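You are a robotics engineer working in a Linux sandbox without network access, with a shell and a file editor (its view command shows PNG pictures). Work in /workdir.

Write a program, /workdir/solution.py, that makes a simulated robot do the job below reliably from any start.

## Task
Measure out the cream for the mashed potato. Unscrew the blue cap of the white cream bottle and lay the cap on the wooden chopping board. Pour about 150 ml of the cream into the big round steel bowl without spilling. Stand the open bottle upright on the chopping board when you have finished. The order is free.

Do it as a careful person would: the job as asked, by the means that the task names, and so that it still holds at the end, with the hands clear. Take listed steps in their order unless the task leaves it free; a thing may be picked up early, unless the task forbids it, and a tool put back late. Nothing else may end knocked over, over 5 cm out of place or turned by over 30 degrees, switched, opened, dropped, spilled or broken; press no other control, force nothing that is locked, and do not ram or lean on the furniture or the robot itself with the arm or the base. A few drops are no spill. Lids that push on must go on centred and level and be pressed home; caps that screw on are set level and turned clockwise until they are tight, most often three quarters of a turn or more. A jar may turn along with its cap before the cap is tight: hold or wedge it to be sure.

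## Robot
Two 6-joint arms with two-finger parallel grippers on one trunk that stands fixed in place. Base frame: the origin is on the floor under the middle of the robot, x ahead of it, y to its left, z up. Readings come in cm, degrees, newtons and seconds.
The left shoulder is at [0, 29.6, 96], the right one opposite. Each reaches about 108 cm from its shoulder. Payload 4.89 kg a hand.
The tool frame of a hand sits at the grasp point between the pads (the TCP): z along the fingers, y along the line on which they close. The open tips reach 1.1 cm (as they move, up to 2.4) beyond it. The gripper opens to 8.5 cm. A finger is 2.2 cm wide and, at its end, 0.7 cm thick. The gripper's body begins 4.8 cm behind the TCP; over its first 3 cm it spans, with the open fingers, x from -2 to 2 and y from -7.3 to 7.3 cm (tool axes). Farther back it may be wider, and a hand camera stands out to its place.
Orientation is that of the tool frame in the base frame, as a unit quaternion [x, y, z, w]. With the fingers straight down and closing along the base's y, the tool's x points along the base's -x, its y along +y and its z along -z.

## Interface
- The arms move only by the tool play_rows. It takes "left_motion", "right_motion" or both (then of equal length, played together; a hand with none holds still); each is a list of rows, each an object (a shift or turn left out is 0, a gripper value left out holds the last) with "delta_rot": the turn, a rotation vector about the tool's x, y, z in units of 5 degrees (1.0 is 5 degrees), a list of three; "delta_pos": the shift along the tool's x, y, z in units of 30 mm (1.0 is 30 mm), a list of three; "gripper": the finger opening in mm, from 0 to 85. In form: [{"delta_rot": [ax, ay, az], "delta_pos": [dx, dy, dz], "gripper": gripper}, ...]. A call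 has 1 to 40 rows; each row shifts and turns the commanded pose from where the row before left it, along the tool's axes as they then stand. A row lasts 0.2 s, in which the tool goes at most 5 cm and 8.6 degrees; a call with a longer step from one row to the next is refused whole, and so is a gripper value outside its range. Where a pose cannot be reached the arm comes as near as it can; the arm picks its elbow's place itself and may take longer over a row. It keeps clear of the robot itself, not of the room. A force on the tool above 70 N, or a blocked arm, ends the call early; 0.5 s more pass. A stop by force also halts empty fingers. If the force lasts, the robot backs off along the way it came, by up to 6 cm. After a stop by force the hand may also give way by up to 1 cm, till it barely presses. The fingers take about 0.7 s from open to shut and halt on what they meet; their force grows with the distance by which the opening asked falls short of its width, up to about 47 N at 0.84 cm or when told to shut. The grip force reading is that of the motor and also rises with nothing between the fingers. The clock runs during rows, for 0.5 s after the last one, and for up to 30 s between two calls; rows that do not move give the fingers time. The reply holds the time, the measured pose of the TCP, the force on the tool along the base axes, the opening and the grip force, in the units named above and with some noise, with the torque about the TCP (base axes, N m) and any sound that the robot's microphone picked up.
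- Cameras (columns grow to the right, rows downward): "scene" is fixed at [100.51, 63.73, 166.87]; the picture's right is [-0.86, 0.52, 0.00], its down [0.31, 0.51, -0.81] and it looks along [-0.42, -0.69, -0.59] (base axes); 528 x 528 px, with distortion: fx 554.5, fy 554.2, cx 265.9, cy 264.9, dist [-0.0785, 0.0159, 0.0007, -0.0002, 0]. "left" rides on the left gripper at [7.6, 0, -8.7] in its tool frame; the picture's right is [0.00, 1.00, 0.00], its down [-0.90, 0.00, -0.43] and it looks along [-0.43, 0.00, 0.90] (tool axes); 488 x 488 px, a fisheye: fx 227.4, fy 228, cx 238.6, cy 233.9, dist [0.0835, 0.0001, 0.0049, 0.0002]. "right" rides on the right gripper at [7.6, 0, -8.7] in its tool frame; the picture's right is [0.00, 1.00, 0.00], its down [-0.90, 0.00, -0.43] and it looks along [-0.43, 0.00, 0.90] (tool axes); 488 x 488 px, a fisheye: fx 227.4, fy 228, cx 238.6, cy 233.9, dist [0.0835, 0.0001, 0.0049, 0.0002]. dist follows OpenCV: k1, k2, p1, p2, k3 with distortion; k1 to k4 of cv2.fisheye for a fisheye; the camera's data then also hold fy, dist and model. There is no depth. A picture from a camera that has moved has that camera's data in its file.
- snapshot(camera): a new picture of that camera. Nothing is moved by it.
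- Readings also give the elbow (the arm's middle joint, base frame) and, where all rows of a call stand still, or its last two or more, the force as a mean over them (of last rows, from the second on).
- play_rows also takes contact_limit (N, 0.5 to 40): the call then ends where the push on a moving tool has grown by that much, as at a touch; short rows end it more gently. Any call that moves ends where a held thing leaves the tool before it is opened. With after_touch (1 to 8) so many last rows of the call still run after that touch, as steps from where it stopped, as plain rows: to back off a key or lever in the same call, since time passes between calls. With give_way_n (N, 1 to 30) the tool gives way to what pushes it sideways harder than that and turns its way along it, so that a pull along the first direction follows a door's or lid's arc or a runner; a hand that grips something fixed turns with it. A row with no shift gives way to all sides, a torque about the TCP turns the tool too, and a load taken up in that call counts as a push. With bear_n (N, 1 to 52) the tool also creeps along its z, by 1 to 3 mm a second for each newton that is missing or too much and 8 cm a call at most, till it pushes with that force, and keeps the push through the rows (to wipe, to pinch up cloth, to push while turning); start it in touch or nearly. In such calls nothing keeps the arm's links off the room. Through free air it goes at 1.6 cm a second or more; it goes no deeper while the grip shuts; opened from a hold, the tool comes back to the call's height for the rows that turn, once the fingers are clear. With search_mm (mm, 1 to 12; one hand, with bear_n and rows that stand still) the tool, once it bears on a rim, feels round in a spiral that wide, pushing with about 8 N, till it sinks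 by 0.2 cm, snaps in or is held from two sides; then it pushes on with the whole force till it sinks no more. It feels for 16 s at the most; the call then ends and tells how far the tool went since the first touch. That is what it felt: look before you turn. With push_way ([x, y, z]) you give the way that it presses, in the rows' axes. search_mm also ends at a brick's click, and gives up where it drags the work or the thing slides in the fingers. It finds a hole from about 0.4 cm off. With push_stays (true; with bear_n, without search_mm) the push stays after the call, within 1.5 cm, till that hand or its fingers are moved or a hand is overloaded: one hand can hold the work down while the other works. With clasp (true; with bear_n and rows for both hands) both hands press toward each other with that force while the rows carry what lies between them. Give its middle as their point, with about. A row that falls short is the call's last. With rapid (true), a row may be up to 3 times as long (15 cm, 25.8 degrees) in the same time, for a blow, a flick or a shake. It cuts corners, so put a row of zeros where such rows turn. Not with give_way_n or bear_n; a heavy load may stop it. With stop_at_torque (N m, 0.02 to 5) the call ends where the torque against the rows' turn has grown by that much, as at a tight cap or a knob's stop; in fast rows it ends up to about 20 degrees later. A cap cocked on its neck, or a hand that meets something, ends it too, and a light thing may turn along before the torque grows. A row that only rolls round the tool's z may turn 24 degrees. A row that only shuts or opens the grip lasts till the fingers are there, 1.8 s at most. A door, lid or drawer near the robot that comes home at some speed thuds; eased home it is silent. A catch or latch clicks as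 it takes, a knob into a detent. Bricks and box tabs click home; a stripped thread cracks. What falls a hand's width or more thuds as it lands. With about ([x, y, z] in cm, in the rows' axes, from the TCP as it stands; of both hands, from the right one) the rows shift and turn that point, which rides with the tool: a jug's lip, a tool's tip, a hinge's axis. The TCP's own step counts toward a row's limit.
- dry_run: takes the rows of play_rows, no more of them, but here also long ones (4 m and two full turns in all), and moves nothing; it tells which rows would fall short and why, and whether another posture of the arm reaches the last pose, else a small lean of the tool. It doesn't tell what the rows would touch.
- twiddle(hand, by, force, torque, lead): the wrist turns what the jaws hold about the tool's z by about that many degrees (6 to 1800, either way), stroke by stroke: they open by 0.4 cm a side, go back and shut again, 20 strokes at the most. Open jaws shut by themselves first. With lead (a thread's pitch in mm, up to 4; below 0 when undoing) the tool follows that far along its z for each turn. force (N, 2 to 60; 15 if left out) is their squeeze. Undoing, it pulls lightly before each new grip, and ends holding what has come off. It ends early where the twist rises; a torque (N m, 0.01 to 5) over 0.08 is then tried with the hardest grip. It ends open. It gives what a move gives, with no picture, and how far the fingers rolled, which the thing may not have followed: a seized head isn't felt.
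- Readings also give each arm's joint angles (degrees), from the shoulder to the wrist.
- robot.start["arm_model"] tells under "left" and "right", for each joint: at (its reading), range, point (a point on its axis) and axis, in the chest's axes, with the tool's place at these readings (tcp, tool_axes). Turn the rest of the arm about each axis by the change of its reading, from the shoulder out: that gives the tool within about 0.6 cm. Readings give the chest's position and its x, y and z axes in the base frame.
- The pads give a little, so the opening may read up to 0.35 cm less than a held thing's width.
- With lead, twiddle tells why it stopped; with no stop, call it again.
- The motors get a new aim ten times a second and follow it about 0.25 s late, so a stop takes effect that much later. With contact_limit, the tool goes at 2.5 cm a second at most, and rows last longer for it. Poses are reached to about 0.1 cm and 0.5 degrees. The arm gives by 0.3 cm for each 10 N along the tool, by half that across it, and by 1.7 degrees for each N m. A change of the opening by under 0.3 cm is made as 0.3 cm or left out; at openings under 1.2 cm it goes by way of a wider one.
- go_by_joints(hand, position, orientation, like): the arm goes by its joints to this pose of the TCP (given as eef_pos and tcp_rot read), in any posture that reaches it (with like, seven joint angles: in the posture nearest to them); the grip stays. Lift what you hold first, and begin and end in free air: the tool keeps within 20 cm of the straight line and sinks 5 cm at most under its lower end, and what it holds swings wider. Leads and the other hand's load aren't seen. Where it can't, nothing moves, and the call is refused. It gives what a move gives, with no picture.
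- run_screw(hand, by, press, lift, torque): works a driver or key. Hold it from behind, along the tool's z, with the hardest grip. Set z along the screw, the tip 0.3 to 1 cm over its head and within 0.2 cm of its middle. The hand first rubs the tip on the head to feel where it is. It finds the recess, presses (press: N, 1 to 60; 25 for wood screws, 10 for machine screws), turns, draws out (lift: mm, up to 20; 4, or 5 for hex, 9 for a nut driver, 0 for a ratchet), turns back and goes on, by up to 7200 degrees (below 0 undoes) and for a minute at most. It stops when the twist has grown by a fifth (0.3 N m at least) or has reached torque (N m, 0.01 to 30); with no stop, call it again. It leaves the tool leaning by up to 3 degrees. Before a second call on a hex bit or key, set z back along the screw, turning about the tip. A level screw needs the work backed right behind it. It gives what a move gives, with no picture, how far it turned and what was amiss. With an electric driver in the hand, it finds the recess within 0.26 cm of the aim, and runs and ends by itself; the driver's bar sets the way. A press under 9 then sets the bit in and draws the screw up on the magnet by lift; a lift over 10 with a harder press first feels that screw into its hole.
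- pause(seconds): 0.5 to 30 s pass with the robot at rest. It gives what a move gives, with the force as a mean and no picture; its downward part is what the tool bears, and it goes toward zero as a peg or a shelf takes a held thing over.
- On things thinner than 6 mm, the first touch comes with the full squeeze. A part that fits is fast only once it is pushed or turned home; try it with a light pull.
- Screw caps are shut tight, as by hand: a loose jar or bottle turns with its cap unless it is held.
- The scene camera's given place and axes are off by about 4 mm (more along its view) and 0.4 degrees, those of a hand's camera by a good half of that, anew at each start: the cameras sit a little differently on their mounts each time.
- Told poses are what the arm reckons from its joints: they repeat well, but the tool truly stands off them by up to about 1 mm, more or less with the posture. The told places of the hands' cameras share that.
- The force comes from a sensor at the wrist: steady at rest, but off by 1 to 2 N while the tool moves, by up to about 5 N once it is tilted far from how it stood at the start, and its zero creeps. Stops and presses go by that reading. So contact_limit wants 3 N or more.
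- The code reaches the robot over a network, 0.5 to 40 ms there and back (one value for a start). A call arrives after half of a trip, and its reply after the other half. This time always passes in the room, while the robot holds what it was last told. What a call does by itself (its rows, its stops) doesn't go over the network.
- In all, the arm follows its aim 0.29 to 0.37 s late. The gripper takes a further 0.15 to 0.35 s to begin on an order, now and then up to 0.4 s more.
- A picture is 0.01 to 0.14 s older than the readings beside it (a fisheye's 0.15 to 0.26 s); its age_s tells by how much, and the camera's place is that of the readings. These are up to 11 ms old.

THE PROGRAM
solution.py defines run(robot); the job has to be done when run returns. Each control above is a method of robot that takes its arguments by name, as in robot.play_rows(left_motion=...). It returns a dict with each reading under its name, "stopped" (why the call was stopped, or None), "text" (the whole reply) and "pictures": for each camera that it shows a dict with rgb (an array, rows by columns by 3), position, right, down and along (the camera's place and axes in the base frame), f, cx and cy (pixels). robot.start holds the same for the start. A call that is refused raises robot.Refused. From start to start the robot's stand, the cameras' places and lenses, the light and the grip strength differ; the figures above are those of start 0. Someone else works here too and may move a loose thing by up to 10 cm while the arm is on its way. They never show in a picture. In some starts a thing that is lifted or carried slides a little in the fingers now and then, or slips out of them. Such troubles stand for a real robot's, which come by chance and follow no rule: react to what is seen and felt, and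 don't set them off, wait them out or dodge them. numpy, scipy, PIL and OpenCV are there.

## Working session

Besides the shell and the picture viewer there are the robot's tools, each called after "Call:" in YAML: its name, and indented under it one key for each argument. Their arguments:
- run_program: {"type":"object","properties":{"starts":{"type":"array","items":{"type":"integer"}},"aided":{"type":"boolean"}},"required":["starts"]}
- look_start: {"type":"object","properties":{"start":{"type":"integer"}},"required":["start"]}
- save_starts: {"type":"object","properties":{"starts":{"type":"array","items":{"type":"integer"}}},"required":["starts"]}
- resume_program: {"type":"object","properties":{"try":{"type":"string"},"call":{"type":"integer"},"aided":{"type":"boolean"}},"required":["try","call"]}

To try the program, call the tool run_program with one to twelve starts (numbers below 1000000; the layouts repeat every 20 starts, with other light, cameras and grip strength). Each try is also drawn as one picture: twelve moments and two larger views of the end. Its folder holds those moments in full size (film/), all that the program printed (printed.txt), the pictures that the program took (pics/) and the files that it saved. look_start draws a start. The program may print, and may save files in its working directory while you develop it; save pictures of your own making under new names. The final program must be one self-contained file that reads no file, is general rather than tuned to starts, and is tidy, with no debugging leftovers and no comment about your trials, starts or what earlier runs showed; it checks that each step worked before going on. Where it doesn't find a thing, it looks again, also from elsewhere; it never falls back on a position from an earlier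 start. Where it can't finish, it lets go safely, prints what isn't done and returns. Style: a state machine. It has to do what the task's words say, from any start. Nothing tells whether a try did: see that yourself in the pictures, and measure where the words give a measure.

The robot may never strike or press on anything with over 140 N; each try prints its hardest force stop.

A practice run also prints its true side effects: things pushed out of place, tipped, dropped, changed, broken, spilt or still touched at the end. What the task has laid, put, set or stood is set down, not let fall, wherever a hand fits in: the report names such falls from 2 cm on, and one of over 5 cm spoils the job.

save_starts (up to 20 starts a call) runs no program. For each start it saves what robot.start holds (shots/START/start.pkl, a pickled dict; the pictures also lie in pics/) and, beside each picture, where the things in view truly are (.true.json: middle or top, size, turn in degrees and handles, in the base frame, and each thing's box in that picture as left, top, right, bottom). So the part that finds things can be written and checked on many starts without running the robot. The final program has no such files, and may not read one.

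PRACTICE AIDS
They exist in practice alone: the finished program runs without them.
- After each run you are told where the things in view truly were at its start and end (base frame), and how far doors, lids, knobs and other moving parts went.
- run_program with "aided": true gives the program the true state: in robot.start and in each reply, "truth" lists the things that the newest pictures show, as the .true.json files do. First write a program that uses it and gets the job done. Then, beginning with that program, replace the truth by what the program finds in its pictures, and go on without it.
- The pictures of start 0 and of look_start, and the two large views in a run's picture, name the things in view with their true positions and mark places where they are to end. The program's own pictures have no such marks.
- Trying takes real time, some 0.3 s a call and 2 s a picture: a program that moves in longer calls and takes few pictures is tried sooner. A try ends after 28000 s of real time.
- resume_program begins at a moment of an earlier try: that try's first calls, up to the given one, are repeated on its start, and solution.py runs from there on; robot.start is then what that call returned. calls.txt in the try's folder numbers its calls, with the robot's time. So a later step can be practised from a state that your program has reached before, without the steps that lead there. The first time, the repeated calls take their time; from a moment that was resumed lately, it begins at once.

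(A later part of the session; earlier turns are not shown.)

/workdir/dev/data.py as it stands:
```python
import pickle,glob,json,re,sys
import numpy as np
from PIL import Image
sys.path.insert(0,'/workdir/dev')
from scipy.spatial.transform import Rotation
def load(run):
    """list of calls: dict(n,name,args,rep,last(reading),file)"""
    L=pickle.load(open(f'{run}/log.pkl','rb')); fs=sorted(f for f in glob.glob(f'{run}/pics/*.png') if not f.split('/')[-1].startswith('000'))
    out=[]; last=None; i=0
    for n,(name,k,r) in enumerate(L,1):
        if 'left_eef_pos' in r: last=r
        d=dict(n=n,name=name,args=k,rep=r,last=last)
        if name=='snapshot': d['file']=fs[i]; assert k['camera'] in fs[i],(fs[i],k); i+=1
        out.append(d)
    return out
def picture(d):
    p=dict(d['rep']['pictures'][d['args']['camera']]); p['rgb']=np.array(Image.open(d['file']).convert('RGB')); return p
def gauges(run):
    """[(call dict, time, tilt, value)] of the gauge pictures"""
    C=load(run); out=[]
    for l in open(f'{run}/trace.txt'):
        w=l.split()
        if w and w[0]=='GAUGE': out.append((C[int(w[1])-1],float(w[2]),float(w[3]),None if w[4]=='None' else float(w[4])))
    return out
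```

Call:
run_program:
  starts: [13,14,15,16,17,18,19,20,21,22,23,24]
  aided: true

```text
start 13: the program ran to its end; ended at 77 s after 54 calls; force stops 0; side effects: cream/cap is still touched; picture: runs/007_start13/film.png
truly, at the start (base frame, cm): cream bottle middle [60.8, -3.5, 98.7], turned 65.0 degrees; steel mixing bowl middle [63.0, 27.0, 95.9], turned 90.0 degrees; chopping board top [63.0, -29.8, 93.2], turned 90.0 degrees; cream cap middle [60.8, -3.5, 107.0], turned 65.0 degrees; end-grain chopping board middle [63.0, -29.8, 91.6], turned 88.0 degrees; salt mill head middle [68.5, -2.0, 102.2], turned to 0.0 degrees (shut 0.0, open 360.0); pepper mill head middle [75.8, -2.8, 102.2], turned to 0.0 degrees (shut 0.0, open 360.0); salt mill middle [68.5, -2.0, 94.9], turned 90.0 degrees; pepper mill middle [75.8, -2.8, 94.9], turned 90.0 degrees
truly, at the end (base frame, cm): cream bottle middle [60.9, -3.3, 98.7], turned 66.0 degrees; steel mixing bowl middle [63.0, 27.0, 95.9], turned 90.0 degrees; chopping board top [63.0, -29.8, 93.2], turned 90.0 degrees; cream cap middle [62.2, -34.7, 109.0], turned 71.0 degrees; end-grain chopping board middle [63.0, -29.8, 91.6], turned 88.0 degrees; salt mill head middle [68.5, -2.0, 102.2], turned to 0.0 degrees (shut 0.0, open 360.0); salt mill middle [68.5, -2.0, 94.9], turned 90.0 degrees; pepper mill head middle [75.8, -2.8, 102.2], turned to 0.0 degrees (shut 0.0, open 360.0); butter block middle [65.0, -58.2, 93.2]; butter paper middle [65.0, -58.2, 92.5]; pepper mill middle [75.8, -2.8, 94.9], turned 90.0 degrees
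truly, parts that move: salt mill head turns from 0 (shut) to 360 (open) degrees: 0 at the start, 0 to 0 on the way, 0 at the end; pepper mill head turns from 0 (shut) to 360 (open) degrees: 0 at the start, 0 to 0 on the way, 0 at the end
Giving up: the right hand did not arrive: out of reach
Could not let go: the right hand did not arrive: out of reach
Not done: lay the cap on the board; pour about 150 ml; stand the open bottle on the board. The bowl holds about 0 ml.
survey take_b unscre lay_ca | t 77.5 target 150.0 tilt 50.0 weights []

start 14: the program ran to its end; ended at 268 s after 234 calls; force stops 0; side effects: none; picture: runs/007_start14/film.png
truly, at the start (base frame, cm): cream bottle middle [70.8, -3.5, 98.7], turned 65.0 degrees; steel mixing bowl middle [73.0, 27.0, 95.9], turned 90.0 degrees; chopping board top [73.0, -29.8, 93.2], turned 90.0 degrees; cream cap middle [70.8, -3.5, 107.0], turned 65.0 degrees; salt mill head middle [78.5, -2.0, 102.2], turned to 0.0 degrees (shut 0.0, open 360.0)
truly, at the end (base frame, cm): cream bottle middle [71.7, -22.7, 102.0], turned 56.0 degrees; steel mixing bowl middle [73.0, 27.0, 95.9], turned 90.0 degrees; chopping board top [73.0, -29.8, 93.2], turned 90.0 degrees; salt mill head middle [78.5, -2.0, 102.2], turned to 0.0 degrees (shut 0.0, open 360.0); end-grain chopping board middle [73.0, -29.8, 91.6], turned 88.0 degrees; salt mill middle [78.5, -2.0, 94.9], turned 90.0 degrees; cream cap middle [73.1, -36.4, 94.0], turned 55.0 degrees; pepper mill head middle [85.8, -2.8, 102.2], turned to 0.0 degrees (shut 0.0, open 360.0); pepper mill middle [85.8, -2.8, 94.9], turned 90.0 degrees
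truly, parts that move: salt mill head turns from 0 (shut) to 360 (open) degrees: 0 at the start, 0 to 0 on the way, 0 at the end; pepper mill head turns from 0 (shut) to 360 (open) degrees: 0 at the start, 0 to 0 on the way, 0 at the end
the left hand has lost what it held
All done. The bowl holds about 154 ml.
survey take_b unscre lay_ca lift_b recove take_b lift_b aim lift_b aim pour measur top_up measur stand_ check | t 268.4 target 150.0 tilt 79.9 weights [[4.31, 4.34, 4.28], [2.41, 2.59, 2.69]]

start 15: the program ran to its end; ended at 247 s after 206 calls; force stops 0; side effects: none; picture: runs/007_start15/film.png
truly, at the start (base frame, cm): cream bottle middle [65.8, -3.5, 98.7], turned 65.0 degrees; steel mixing bowl middle [68.0, 27.0, 95.9], turned 90.0 degrees; chopping board top [68.0, -29.8, 93.2], turned 90.0 degrees; cream cap middle [65.8, -3.5, 107.0], turned 65.0 degrees; salt mill head middle [73.5, -2.0, 102.2], turned to 0.0 degrees (shut 0.0, open 360.0); salt mill middle [73.5, -2.0, 94.9], turned 90.0 degrees; pepper mill head middle [80.8, -2.8, 102.2], turned to 0.0 degrees (shut 0.0, open 360.0)
truly, at the end (base frame, cm): cream bottle middle [67.6, -21.9, 102.0], turned 56.0 degrees; steel mixing bowl middle [68.0, 27.0, 95.9], turned 90.0 degrees; chopping board top [68.0, -29.8, 93.2], turned 90.0 degrees; salt mill head middle [73.5, -2.0, 102.2], turned to 0.0 degrees (shut 0.0, open 360.0); salt mill middle [73.5, -2.0, 94.9], turned 90.0 degrees; end-grain chopping board middle [68.0, -29.8, 91.6], turned 88.0 degrees; cream cap middle [68.5, -35.5, 94.0], turned 55.0 degrees; pepper mill head middle [80.8, -2.8, 102.2], turned to 0.0 degrees (shut 0.0, open 360.0); pepper mill middle [80.8, -2.8, 94.9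], turned 90.0 degrees
truly, parts that move: salt mill head turns from 0 (shut) to 360 (open) degrees: 0 at the start, 0 to 0 on the way, 0 at the end; pepper mill head turns from 0 (shut) to 360 (open) degrees: 0 at the start, 0 to 0 on the way, 0 at the end
All done. The bowl holds about 156 ml.
survey take_b unscre lay_ca lift_b aim lift_b aim pour measur top_up measur stand_ check | t 247.4 target 150.0 tilt 81.8 weights [[4.14, 4.89, 3.98], [2.24, 1.98, 2.24]]

start 16: the program ran to its end; ended at 245 s after 208 calls; force stops 0; side effects: none; picture: runs/007_start16/film.png
truly, at the start (base frame, cm): cream bottle middle [70.8, -3.5, 98.7], turned 65.0 degrees; steel mixing bowl middle [73.0, 27.0, 95.9], turned 90.0 degrees; chopping board top [73.0, -29.8, 93.2], turned 90.0 degrees; cream cap middle [70.8, -3.5, 107.0], turned 65.0 degrees
truly, at the end (base frame, cm): cream bottle middle [71.4, -21.7, 102.0], turned 58.0 degrees; steel mixing bowl middle [73.0, 27.0, 95.9], turned 90.0 degrees; chopping board top [73.0, -29.8, 93.2], turned 90.0 degrees; salt mill head middle [78.5, -2.0, 102.2], turned to 0.0 degrees (shut 0.0, open 360.0); end-grain chopping board middle [73.0, -29.8, 91.6], turned 88.0 degrees; salt mill middle [78.5, -2.0, 94.9], turned 90.0 degrees; cream cap middle [73.5, -36.7, 94.0], turned 54.0 degrees; pepper mill head middle [85.8, -2.8, 102.2], turned to 0.0 degrees (shut 0.0, open 360.0); pepper mill middle [85.8, -2.8, 94.9], turned 90.0 degrees
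truly, parts that move: salt mill head turns from 0 (shut) to 360 (open) degrees: 0 at the start, 0 to 0 on the way, 0 at the end; pepper mill head turns from 0 (shut) to 360 (open) degrees: 0 at the start, 0 to 0 on the way, 0 at the end
All done. The bowl holds about 153 ml.
survey take_b unscre lay_ca lift_b aim lift_b aim pour measur top_up measur stand_ check | t 244.7 target 150.0 tilt 86.6 weights [[3.46, 3.45, 3.39], [1.7, 1.73, 1.51]]

start 17: the program ran to its end; ended at 74 s after 54 calls; force stops 0; side effects: cream/cap is still touched; picture: runs/007_start17/film.png
truly, at the start (base frame, cm): cream bottle middle [65.8, -3.5, 98.7], turned 65.0 degrees; steel mixing bowl middle [68.0, 27.0, 95.9], turned 90.0 degrees; chopping board top [68.0, -29.8, 93.2], turned 90.0 degrees; cream cap middle [65.8, -3.5, 107.0], turned 65.0 degrees; salt mill head middle [73.5, -2.0, 102.2], turned to 0.0 degrees (shut 0.0, open 360.0); end-grain chopping board middle [68.0, -29.8, 91.6], turned 88.0 degrees; salt mill middle [73.5, -2.0, 94.9], turned 90.0 degrees
truly, at the end (base frame, cm): cream bottle middle [65.9, -3.5, 98.7], turned 67.0 degrees; steel mixing bowl middle [68.0, 27.0, 95.9], turned 90.0 degrees; chopping board top [68.0, -29.8, 93.2], turned 90.0 degrees; cream cap middle [67.4, -36.4, 109.9], turned 53.0 degrees; end-grain chopping board middle [68.0, -29.8, 91.6], turned 88.0 degrees; salt mill head middle [73.5, -2.0, 102.2], turned to 0.0 degrees (shut 0.0, open 360.0); salt mill middle [73.5, -2.0, 94.9], turned 90.0 degrees; butter block middle [70.0, -58.2, 93.2]; butter paper middle [70.0, -58.2, 92.5]; pepper mill head middle [80.8, -2.8, 102.2], turned to 0.0 degrees (shut 0.0, open 360.0); pepper mill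 middle [80.8, -2.8, 94.9], turned 90.0 degrees
truly, parts that move: salt mill head turns from 0 (shut) to 360 (open) degrees: 0 at the start, 0 to 0 on the way, 0 at the end; pepper mill head turns from 0 (shut) to 360 (open) degrees: 0 at the start, 0 to 0 on the way, 0 at the end
Giving up: the right hand did not arrive: out of reach
Could not let go: the right hand did not arrive: out of reach
Not done: lay the cap on the board; pour about 150 ml; stand the open bottle on the board. The bowl holds about 0 ml.
survey take_b unscre lay_ca | t 74.2 target 150.0 tilt 50.0 weights []

start 18: the program ran to its end; ended at 248 s after 208 calls; force stops 0; side effects: none; picture: runs/007_start18/film.png
truly, at the start (base frame, cm): cream bottle middle [65.8, -3.5, 98.7], turned 65.0 degrees; steel mixing bowl middle [68.0, 27.0, 95.9], turned 90.0 degrees; chopping board top [68.0, -29.8, 93.2], turned 90.0 degrees; cream cap middle [65.8, -3.5, 107.0], turned 65.0 degrees; salt mill head middle [73.5, -2.0, 102.2], turned to 0.0 degrees (shut 0.0, open 360.0); salt mill middle [73.5, -2.0, 94.9], turned 90.0 degrees; pepper mill head middle [80.8, -2.8, 102.2], turned to 0.0 degrees (shut 0.0, open 360.0); end-grain chopping board middle [68.0, -29.8, 91.6], turned 88.0 degrees
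truly, at the end (base frame, cm): cream bottle middle [64.2, -21.2, 102.0], turned 55.0 degrees; steel mixing bowl middle [68.0, 27.0, 95.9], turned 90.0 degrees; chopping board top [68.0, -29.8, 93.2], turned 90.0 degrees; salt mill head middle [73.5, -2.0, 102.2], turned to 0.0 degrees (shut 0.0, open 360.0); salt mill middle [73.5, -2.0, 94.9], turned 90.0 degrees; end-grain chopping board middle [68.0, -29.8, 91.6], turned 88.0 degrees; cream cap middle [66.2, -35.5, 94.0], turned 55.0 degrees; pepper mill head middle [80.8, -2.8, 102.2], turned to 0.0 degrees (shut 0.0, open 360.0); pepper mill middle [80.8, -2.8, 94.9], turned 90.0 degrees
truly, parts that move: salt mill head turns from 0 (shut) to 360 (open) degrees: 0 at the start, 0 to 0 on the way, 0 at the end; pepper mill head turns from 0 (shut) to 360 (open) degrees: 0 at the start, 0 to 0 on the way, 0 at the end
All done. The bowl holds about 161 ml.
survey take_b unscre lay_ca lift_b aim lift_b aim pour measur top_up measur stand_ check | t 247.7 target 150.0 tilt 85.1 weights [[3.38, 3.34, 3.31], [1.86, 1.99, 1.7]]

start 19: the program ran to its end; ended at 76 s after 54 calls; force stops 0; side effects: cream/cap is still touched; picture: runs/007_start19/film.png
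truly, at the start (base frame, cm): cream bottle middle [65.8, -3.5, 98.7], turned 65.0 degrees; steel mixing bowl middle [68.0, 27.0, 95.9], turned 90.0 degrees; chopping board top [68.0, -29.8, 93.2], turned 90.0 degrees; cream cap middle [65.8, -3.5, 107.0], turned 65.0 degrees
truly, at the end (base frame, cm): cream bottle middle [65.8, -3.6, 98.7], turned 66.0 degrees; steel mixing bowl middle [68.0, 27.0, 95.9], turned 90.0 degrees; chopping board top [68.0, -29.8, 93.2], turned 90.0 degrees; cream cap middle [67.5, -36.1, 109.3], turned 60.0 degrees; end-grain chopping board middle [68.0, -29.8, 91.6], turned 87.0 degrees; salt mill head middle [73.5, -2.0, 102.2], turned to 0.0 degrees (shut 0.0, open 360.0); salt mill middle [73.5, -2.0, 94.9], turned 90.0 degrees; butter block middle [70.0, -58.2, 93.2]; butter paper middle [70.0, -58.3, 92.5]; pepper mill head middle [80.8, -2.8, 102.2], turned to 0.0 degrees (shut 0.0, open 360.0); pepper mill middle [80.8, -2.8, 94.9], turned 90.0 degrees
truly, parts that move: salt mill head turns from 0 (shut) to 360 (open) degrees: 0 at the start, 0 to 0 on the way, 0 at the end; pepper mill head turns from 0 (shut) to 360 (open) degrees: 0 at the start, 0 to 0 on the way, 0 at the end
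Giving up: the right hand did not arrive: out of reach
Could not let go: the right hand did not arrive: out of reach
Not done: lay the cap on the board; pour about 150 ml; stand the open bottle on the board. The bowl holds about 0 ml.
survey take_b unscre lay_ca | t 76.2 target 150.0 tilt 50.0 weights []

start 20: the program ran to its end; ended at 73 s after 54 calls; force stops 0; side effects: cream/cap is still touched; picture: runs/007_start20/film.png
truly, at the start (base frame, cm): cream bottle middle [65.8, -8.5, 98.7], turned 65.0 degrees; steel mixing bowl middle [68.0, 22.0, 95.9], turned 90.0 degrees; chopping board top [68.0, -34.8, 93.2], turned 90.0 degrees; cream cap middle [65.8, -8.5, 107.0], turned 65.0 degrees
truly, at the end (base frame, cm): cream bottle middle [65.8, -8.5, 98.7], turned 65.0 degrees; steel mixing bowl middle [68.0, 22.0, 95.9], turned 90.0 degrees; chopping board top [68.0, -34.8, 93.2], turned 90.0 degrees; cream cap middle [67.2, -36.0, 110.0], turned 54.0 degrees; end-grain chopping board middle [68.0, -34.8, 91.6], turned 87.0 degrees; salt mill head middle [73.5, -7.0, 102.2], turned to 0.0 degrees (shut 0.0, open 360.0); salt mill middle [73.5, -7.0, 94.9], turned 90.0 degrees; pepper mill head middle [80.8, -7.8, 102.2], turned to 0.0 degrees (shut 0.0, open 360.0); pepper mill middle [80.8, -7.8, 94.9], turned 90.0 degrees; butter block middle [70.0, -63.2, 93.2]; butter paper middle [70.0, -63.3, 92.5]
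truly, parts that move: salt mill head turns from 0 (shut) to 360 (open) degrees: 0 at the start, 0 to 0 on the way, 0 at the end; pepper mill head turns from 0 (shut) to 360 (open) degrees: 0 at the start, 0 to 0 on the way, 0 at the end
Giving up: the right hand did not arrive: out of reach
Could not let go: the right hand did not arrive: out of reach
Not done: lay the cap on the board; pour about 150 ml; stand the open bottle on the board. The bowl holds about 0 ml.
survey take_b unscre lay_ca | t 72.8 target 150.0 tilt 50.0 weights []

start 21: the program ran to its end; ended at 74 s after 54 calls; force stops 0; side effects: cream/cap is still touched; picture: runs/007_start21/film.png
truly, at the start (base frame, cm): cream bottle middle [60.8, -3.5, 98.7], turned 65.0 degrees; steel mixing bowl middle [63.0, 27.0, 95.9], turned 90.0 degrees; chopping board top [63.0, -29.8, 93.2], turned 90.0 degrees; cream cap middle [60.8, -3.5, 107.0], turned 65.0 degrees; end-grain chopping board middle [63.0, -29.8, 91.6], turned 88.0 degrees; salt mill head middle [68.5, -2.0, 102.2], turned to 0.0 degrees (shut 0.0, open 360.0); pepper mill head middle [75.8, -2.8, 102.2], turned to 0.0 degrees (shut 0.0, open 360.0); salt mill middle [68.5, -2.0, 94.9], turned 90.0 degrees; pepper mill middle [75.8, -2.8, 94.9], turned 90.0 degrees
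truly, at the end (base frame, cm): cream bottle middle [60.8, -3.5, 98.7], turned 65.0 degrees; steel mixing bowl middle [63.0, 27.0, 95.9], turned 90.0 degrees; chopping board top [63.0, -29.8, 93.2], turned 90.0 degrees; cream cap middle [63.0, -35.8, 109.9], turned 53.0 degrees; end-grain chopping board middle [63.0, -29.8, 91.6], turned 88.0 degrees; salt mill head middle [68.5, -2.0, 102.2], turned to 0.0 degrees (shut 0.0, open 360.0); salt mill middle [68.5, -2.0, 94.9], turned 90.0 degrees; butter block middle [65.0, -58.2, 93.2]; butter paper middle [65.0, -58.2, 92.5]; pepper mill head middle [75.8, -2.8, 102.2], turned to 0.0 degrees (shut 0.0, open 360.0); pepper mill middle [75.8, -2.8, 94.9], turned 90.0 degrees
truly, parts that move: salt mill head turns from 0 (shut) to 360 (open) degrees: 0 at the start, 0 to 0 on the way, 0 at the end; pepper mill head turns from 0 (shut) to 360 (open) degrees: 0 at the start, 0 to 0 on the way, 0 at the end
Giving up: the right hand did not arrive: out of reach
Could not let go: the right hand did not arrive: out of reach
Not done: lay the cap on the board; pour about 150 ml; stand the open bottle on the board. The bowl holds about 0 ml.
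survey take_b unscre lay_ca | t 74.1 target 150.0 tilt 50.0 weights []

start 22: the program ran to its end; ended at 247 s after 208 calls; force stops 0; side effects: none; picture: runs/007_start22/film.png
truly, at the start (base frame, cm): cream bottle middle [70.8, -3.5, 98.7], turned 65.0 degrees; steel mixing bowl middle [73.0, 27.0, 95.9], turned 90.0 degrees; chopping board top [73.0, -29.8, 93.2], turned 90.0 degrees; cream cap middle [70.8, -3.5, 107.0], turned 65.0 degrees; salt mill head middle [78.5, -2.0, 102.2], turned to 0.0 degrees (shut 0.0, open 360.0)
truly, at the end (base frame, cm): cream bottle middle [71.2, -22.8, 102.0], turned 56.0 degrees; steel mixing bowl middle [73.0, 27.0, 95.9], turned 90.0 degrees; chopping board top [73.0, -29.8, 93.2], turned 90.0 degrees; salt mill head middle [78.5, -2.0, 102.2], turned to 0.0 degrees (shut 0.0, open 360.0); end-grain chopping board middle [73.0, -29.8, 91.6], turned 88.0 degrees; salt mill middle [78.5, -2.0, 94.9], turned 90.0 degrees; cream cap middle [72.4, -36.0, 94.0], turned 54.0 degrees; pepper mill head middle [85.8, -2.8, 102.2], turned to 0.0 degrees (shut 0.0, open 360.0); pepper mill middle [85.8, -2.8, 94.9], turned 90.0 degrees
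truly, parts that move: salt mill head turns from 0 (shut) to 360 (open) degrees: 0 at the start, 0 to 0 on the way, 0 at the end; pepper mill head turns from 0 (shut) to 360 (open) degrees: 0 at the start, 0 to 0 on the way, 0 at the end
All done. The bowl holds about 158 ml.
survey take_b unscre lay_ca lift_b aim lift_b aim pour measur top_up measur stand_ check | t 247.3 target 150.0 tilt 85.8 weights [[3.37, 3.53, 3.4], [1.73, 2.1, 1.79]]

start 23: the program ran to its end; ended at 76 s after 54 calls; force stops 0; side effects: cream/cap is still touched; picture: runs/007_start23/film.png
truly, at the start (base frame, cm): cream bottle middle [65.8, -3.5, 98.7], turned 65.0 degrees; steel mixing bowl middle [68.0, 27.0, 95.9], turned 90.0 degrees; chopping board top [68.0, -29.8, 93.2], turned 90.0 degrees; cream cap middle [65.8, -3.5, 107.0], turned 65.0 degrees
truly, at the end (base frame, cm): cream bottle middle [65.9, -3.5, 98.7], turned 66.0 degrees; steel mixing bowl middle [68.0, 27.0, 95.9], turned 90.0 degrees; chopping board top [68.0, -29.8, 93.2], turned 90.0 degrees; cream cap middle [68.2, -36.4, 110.0], turned 53.0 degrees; end-grain chopping board middle [68.0, -29.8, 91.6], turned 88.0 degrees; salt mill head middle [73.5, -2.0, 102.2], turned to 0.0 degrees (shut 0.0, open 360.0); salt mill middle [73.5, -2.0, 94.9], turned 90.0 degrees; butter block middle [70.0, -58.2, 93.2]; butter paper middle [70.0, -58.2, 92.5]; pepper mill head middle [80.8, -2.8, 102.2], turned to 0.0 degrees (shut 0.0, open 360.0); pepper mill middle [80.8, -2.8, 94.9], turned 90.0 degrees
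truly, parts that move: salt mill head turns from 0 (shut) to 360 (open) degrees: 0 at the start, 0 to 0 on the way, 0 at the end; pepper mill head turns from 0 (shut) to 360 (open) degrees: 0 at the start, 0 to 0 on the way, 0 at the end
Giving up: the right hand did not arrive: out of reach
Could not let go: the right hand did not arrive: out of reach
Not done: lay the cap on the board; pour about 150 ml; stand the open bottle on the board. The bowl holds about 0 ml.
survey take_b unscre lay_ca | t 76.0 target 150.0 tilt 50.0 weights []

start 24: the program ran to its end; ended at 73 s after 54 calls; force stops 0; side effects: cream/cap is still touched; picture: runs/007_start24/film.png
truly, at the start (base frame, cm): cream bottle middle [65.8, -8.5, 98.7], turned 65.0 degrees; steel mixing bowl middle [68.0, 22.0, 95.9], turned 90.0 degrees; chopping board top [68.0, -34.8, 93.2], turned 90.0 degrees; cream cap middle [65.8, -8.5, 107.0], turned 65.0 degrees; salt mill head middle [73.5, -7.0, 102.2], turned to 0.0 degrees (shut 0.0, open 360.0); end-grain chopping board middle [68.0, -34.8, 91.6], turned 88.0 degrees; salt mill middle [73.5, -7.0, 94.9], turned 90.0 degrees; pepper mill head middle [80.8, -7.8, 102.2], turned to 0.0 degrees (shut 0.0, open 360.0); pepper mill middle [80.8, -7.8, 94.9], turned 90.0 degrees
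truly, at the end (base frame, cm): cream bottle middle [65.8, -8.6, 98.7], turned 64.0 degrees; steel mixing bowl middle [68.0, 22.0, 95.9], turned 90.0 degrees; chopping board top [68.0, -34.8, 93.2], turned 90.0 degrees; cream cap middle [67.2, -36.1, 110.1], turned 52.0 degrees; end-grain chopping board middle [68.0, -34.8, 91.6], turned 88.0 degrees; salt mill head middle [73.5, -7.0, 102.2], turned to 0.0 degrees (shut 0.0, open 360.0); salt mill middle [73.5, -7.0, 94.9], turned 90.0 degrees; pepper mill head middle [80.8, -7.8, 102.2], turned to 0.0 degrees (shut 0.0, open 360.0); pepper mill middle [80.8, -7.8, 94.9], turned 90.0 degrees; butter block middle [70.0, -63.2, 93.2]; butter paper middle [70.0, -63.2, 92.5]
truly, parts that move: salt mill head turns from 0 (shut) to 360 (open) degrees: 0 at the start, 0 to 0 on the way, 0 at the end; pepper mill head turns from 0 (shut) to 360 (open) degrees: 0 at the start, 0 to 0 on the way, 0 at the end
Giving up: the right hand did not arrive: out of reach
Could not let go: the right hand did not arrive: out of reach
Not done: lay the cap on the board; pour about 150 ml; stand the open bottle on the board. The bowl holds about 0 ml.
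survey take_b unscre lay_ca | t 72.6 target 150.0 tilt 50.0 weights []
```

```bash
cd /workdir; python - <<'E'
import sys; sys.path.insert(0,'dev')
from data import *
for s in (13,17,20,14):
    C=load(f'runs/007_start{s}'); print('==',s)
    for d in C[46:54]:
        r=d['rep']
        if 'right_eef_pos' in r and 'left_motion' not in d['args']:
            print(d['n'],d['name'],len(d['args'].get('right_motion',[])),r['time'],r['right_eef_pos'],r['right_joint angles'],r['right_contact_force'],r['stopped'],[ (k,v) for k,v in r.items() if not k.startswith(('left_','right_','chest')) and k not in('text','truth','time','stopped','pictures')])
print(load('runs/007_start17')[50]['rep']['text'])
print(pickle.load(open('shots/0/start.pkl','rb'))['arm_model']['right']['range'])
E
```

```text
== 13
47 play_rows 1 36.4 [60.9, -3.32, 110.7] [23.7, 23.0, 0.0, 67.3, 90.4, 90.1, 23.9] [0.3, 0.2, 0.3] None [("right joints allow a turn about the tool's z of", [150.0, -190.0])]
48 play_rows 7 38.7 [61.08, -3.39, 107.49] [23.7, 23.5, 0.0, 71.2, 94.5, 90.3, 23.6] [0.3, 0.3, 0.4] None [("right joints allow a turn about the tool's z of", [150.0, -190.0])]
49 twiddle 0 64.3 [60.94, -3.25, 108.4] [23.6, 23.1, 0.0, 70.6, 93.9, 89.8, -146.5] [0.3, 0.4, -0.3] it has come off its thread and is still held [('fingers rolled', -350.0), ('strokes', 3)]
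50 play_rows 5 66.2 [60.94, -3.25, 110.72] [23.6, 23.0, 0.0, 67.4, 90.5, 89.8, -146.4] [0.3, 0.1, -0.6] None [("right joints allow a turn about the tool's z of", [320.0, -20.0])]
51 play_rows 22 71.1 [62.45, -34.18, 96.96] [-5.8, 13.2, 0.0, 101.2, 114.5, 89.9, -175.4] [0.2, 0.2, -0.3] None [('right hand out of reach, approached as far as the arm can', 'row 21 (row 21: joint 6 at its end (1 is at the shoulder); short by 2.0 cm and 1.0 degrees)'), ("right joints allow a turn about the tool's z of", [350.0, 0.0])]
52 play_rows 15 73.2 [62.48, -34.75, 110.41] [-6.1, 8.5, 0.0, 86.5, 95.0, 90.4, -175.2] [0.6, 0.6, 0.1] None [('right hand out of reach, approached as far as the arm can', 'row 7 (row 7: joint 6 at its end (1 is at the shoulder); short by 0.8 cm and 1.0 degrees)'), ("right joints allow a turn about the tool's z of", [350.0, 0.0])]
== 17
47 play_rows 1 34.9 [65.9, -3.45, 110.71] [21.8, 29.4, 0.0, 57.8, 87.1, 89.8, 22.0] [0.1, 0.5, 0.3] None [("right joints allow a turn about the tool's z of", [150.0, -190.0])]
48 play_rows 7 37.1 [65.89, -3.47, 107.48] [22.0, 29.4, 0.0, 62.4, 91.6, 90.3, 22.2] [-0.3, 0.6, 0.5] None [("right joints allow a turn about the tool's z of", [150.0, -190.0])]
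49 twiddle 0 61.6 [65.9, -3.43, 108.42] [21.9, 29.3, 0.0, 61.4, 90.6, 90.0, -147.9] [-0.2, 0.5, -0.4] it has come off its thread and is still held [('fingers rolled', -350.0), ('strokes', 3)]
50 play_rows 5 63.4 [65.88, -3.43, 110.72] [21.9, 29.3, 0.0, 58.0, 87.3, 90.0, -147.9] [0.1, 0.0, -1.0] None [("right joints allow a turn about the tool's z of", [320.0, -20.0])]
51 play_rows 22 68.2 [67.46, -35.45, 97.14] [-6.2, 19.4, 0.0, 92.7, 112.0, 90.6, -175.2] [-0.4, 0.4, -0.1] None [('right hand out of reach, approached as far as the arm can', 'row 21 (row 21: joint 6 at its end (1 is at the shoulder); short by 1.3 cm and 1.0 degrees)'), ("right joints allow a turn about the tool's z of", [350.0, 0.0])]
52 play_rows 14 70.3 [67.46, -36.41, 110.54] [-7.1, 15.2, 0.0, 78.2, 93.4, 90.5, -175.6] [0.2, 0.4, -0.3] None [('right hand out of reach, approached as far as the arm can', 'row 7 (row 7: joint 6 at its end (1 is at the shoulder); short by 1.2 cm and 1.0 degrees)'), ("right joints allow a turn about the tool's z of", [350.0, 0.0])]
== 20
47 play_rows 1 34.2 [65.88, -8.54, 110.8] [17.9, 25.2, 0.0, 64.0, 89.2, 89.9, 17.7] [0.5, 0.4, -0.2] None [("right joints allow a turn about the tool's z of", [150.0, -190.0])]
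48 play_rows 6 36.2 [65.95, -8.58, 107.66] [17.9, 25.3, 0.0, 68.5, 93.9, 90.0, 18.2] [0.1, 0.0, -0.3] None [("right joints allow a turn about the tool's z of", [150.0, -190.0])]
49 twiddle 0 60.5 [65.8, -8.58, 108.51] [17.9, 25.1, 0.0, 67.4, 92.5, 90.0, -151.7] [0.0, 0.1, -0.4] it has come off its thread and is still held [('fingers rolled', -350.0), ('strokes', 3)]
50 play_rows 6 62.4 [65.82, -8.59, 110.85] [17.9, 25.0, 0.0, 64.1, 89.1, 90.0, -151.7] [-0.1, 0.1, -0.4] None [("right joints allow a turn about the tool's z of", [320.0, -20.0])]
51 play_rows 22 66.8 [67.1, -35.28, 97.3] [-6.2, 18.9, 0.0, 93.1, 111.7, 90.2, -175.3] [0.3, 0.4, -0.6] None [('right hand out of reach, approached as far as the arm can', 'row 19 (row 19: joint 6 at its end (1 is at the shoulder); short by 1.2 cm and 1.0 degrees)'), ("right joints allow a turn about the tool's z of", [350.0, 0.0])]
52 play_rows 16 68.8 [67.16, -36.04, 110.69] [-7.0, 14.8, 0.0, 78.4, 93.1, 90.2, -175.5] [-0.2, 0.5, -0.8] None [('right hand out of reach, approached as far as the arm can', 'row 7 (row 7: joint 6 at its end (1 is at the shoulder); short by 1.0 cm and 1.0 degrees)'), ("right joints allow a turn about the tool's z of", [350.0, 0.0])]
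== 14
47 play_rows 1 35.4 [70.91, -3.27, 110.74] [20.5, 37.0, 0.0, 45.6, 82.4, 89.7, 20.8] [-0.1, 0.2, 0.3] None [("right joints allow a turn about the tool's z of", [150.0, -190.0])]
48 play_rows 7 37.7 [71.01, -3.37, 107.47] [20.5, 36.3, 0.0, 51.6, 88.2, 89.8, 20.2] [-0.1, 0.3, -0.1] None [("right joints allow a turn about the tool's z of", [150.0, -190.0])]
49 twiddle 0 63.1 [70.92, -3.38, 108.31] [20.6, 36.7, 0.0, 49.6, 85.9, 90.2, -149.1] [0.2, 0.2, -0.7] it has come off its thread and is still held [('fingers rolled', -350.0), ('strokes', 3)]
50 play_rows 6 65.0 [70.91, -3.39, 110.77] [20.6, 37.1, 0.0, 45.3, 82.1, 90.2, -149.1] [0.1, -0.2, -1.3] None [("right joints allow a turn about the tool's z of", [320.0, -20.0])]
51 play_rows 22 70.1 [73.16, -36.39, 97.16] [-6.4, 26.6, 0.0, 82.1, 108.6, 90.7, -175.1] [-0.4, 0.7, -0.3] None [('right hand out of reach, approached as far as the arm can', 'row 22 (row 22: joint 6 at its end (1 is at the shoulder); short by 1.0 cm and 1.0 degrees)'), ("right joints allow a turn about the tool's z of", [350.0, 0.0])]
52 play_rows 17 72.3 [73.15, -36.36, 95.22] [-6.5, 27.5, 0.0, 83.8, 111.2, 90.6, -175.1] [-0.2, 0.0, 0.7] stopped in row 8 (right hand): the force on the tool changed by as much as was asked; the commanded pose now lies on the row's line, as far along as the tool got [("right joints allow a turn about the tool's z of", [350.0, 0.0]), ('stopped in row 8 (right hand)', "the force on the tool changed by as much as was asked; the commanded pose now lies on the row's line, as far along as the tool got")]
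53 pause 0 73.3 [73.15, -36.36, 95.22] [-6.4, 27.5, 0.0, 83.8, 111.2, 90.6, -175.1] [-0.6, 0.1, 0.5] None []
54 play_rows 1 74.5 [73.15, -36.36, 95.22] [-6.4, 27.5, 0.0, 83.8, 111.2, 90.6, -175.1] [-0.5, -0.1, 0.4] None [("right joints allow a turn about the tool's z of", [350.0, 0.0])]
time: 68.2
left_eef_pos: [65.74, -3.47, 97.55]
left_tcp_rot: [0.7, -0.103, 0.699, 0.103]
left_contact_force: [0.1, 1.0, -0.5]
left_torque: [-0.01, -0.06, -0.14]
left_width: 6.8
left_finger_force: 56.5
left_joint angles: [31.8, 30.1, 0.0, 100.0, 40.2, -105.0, 0.0]
left_elbow: [23.8, 30.19, 132.81]
right_eef_pos: [67.46, -35.45, 97.14]
right_tcp_rot: [0.995, -0.097, -0.001, 0.005]
right_contact_force: [-0.4, 0.4, -0.1]
right_torque: [-0.04, -0.07, 0.0]
right_width: 6.28
right_finger_force: 56.9
right_joint angles: [-6.2, 19.4, 0.0, 92.7, 112.0, 90.6, -175.2]
right_elbow: [20.09, -42.79, 136.11]
right hand out of reach, approached as far as the arm can: row 21 (row 21: joint 6 at its end (1 is at the shoulder); short by 1.3 cm and 1.0 degrees)
right joints allow a turn about the tool's z of: [350.0, 0.0]
chest position: [0.01, -0.01, 96.0]
chest axes: [[1.0, -0.0001, 0.0], [0.0001, 1.0, 0.0], [0.0, 0.0, 1.0]]
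[[-170.0, 170.0], [-95.0, 112.0], [0.0, 0.0], [2.0, 164.0], [-66.0, 273.0], [-170.0, 170.0], [-175.0, 175.0]]
```

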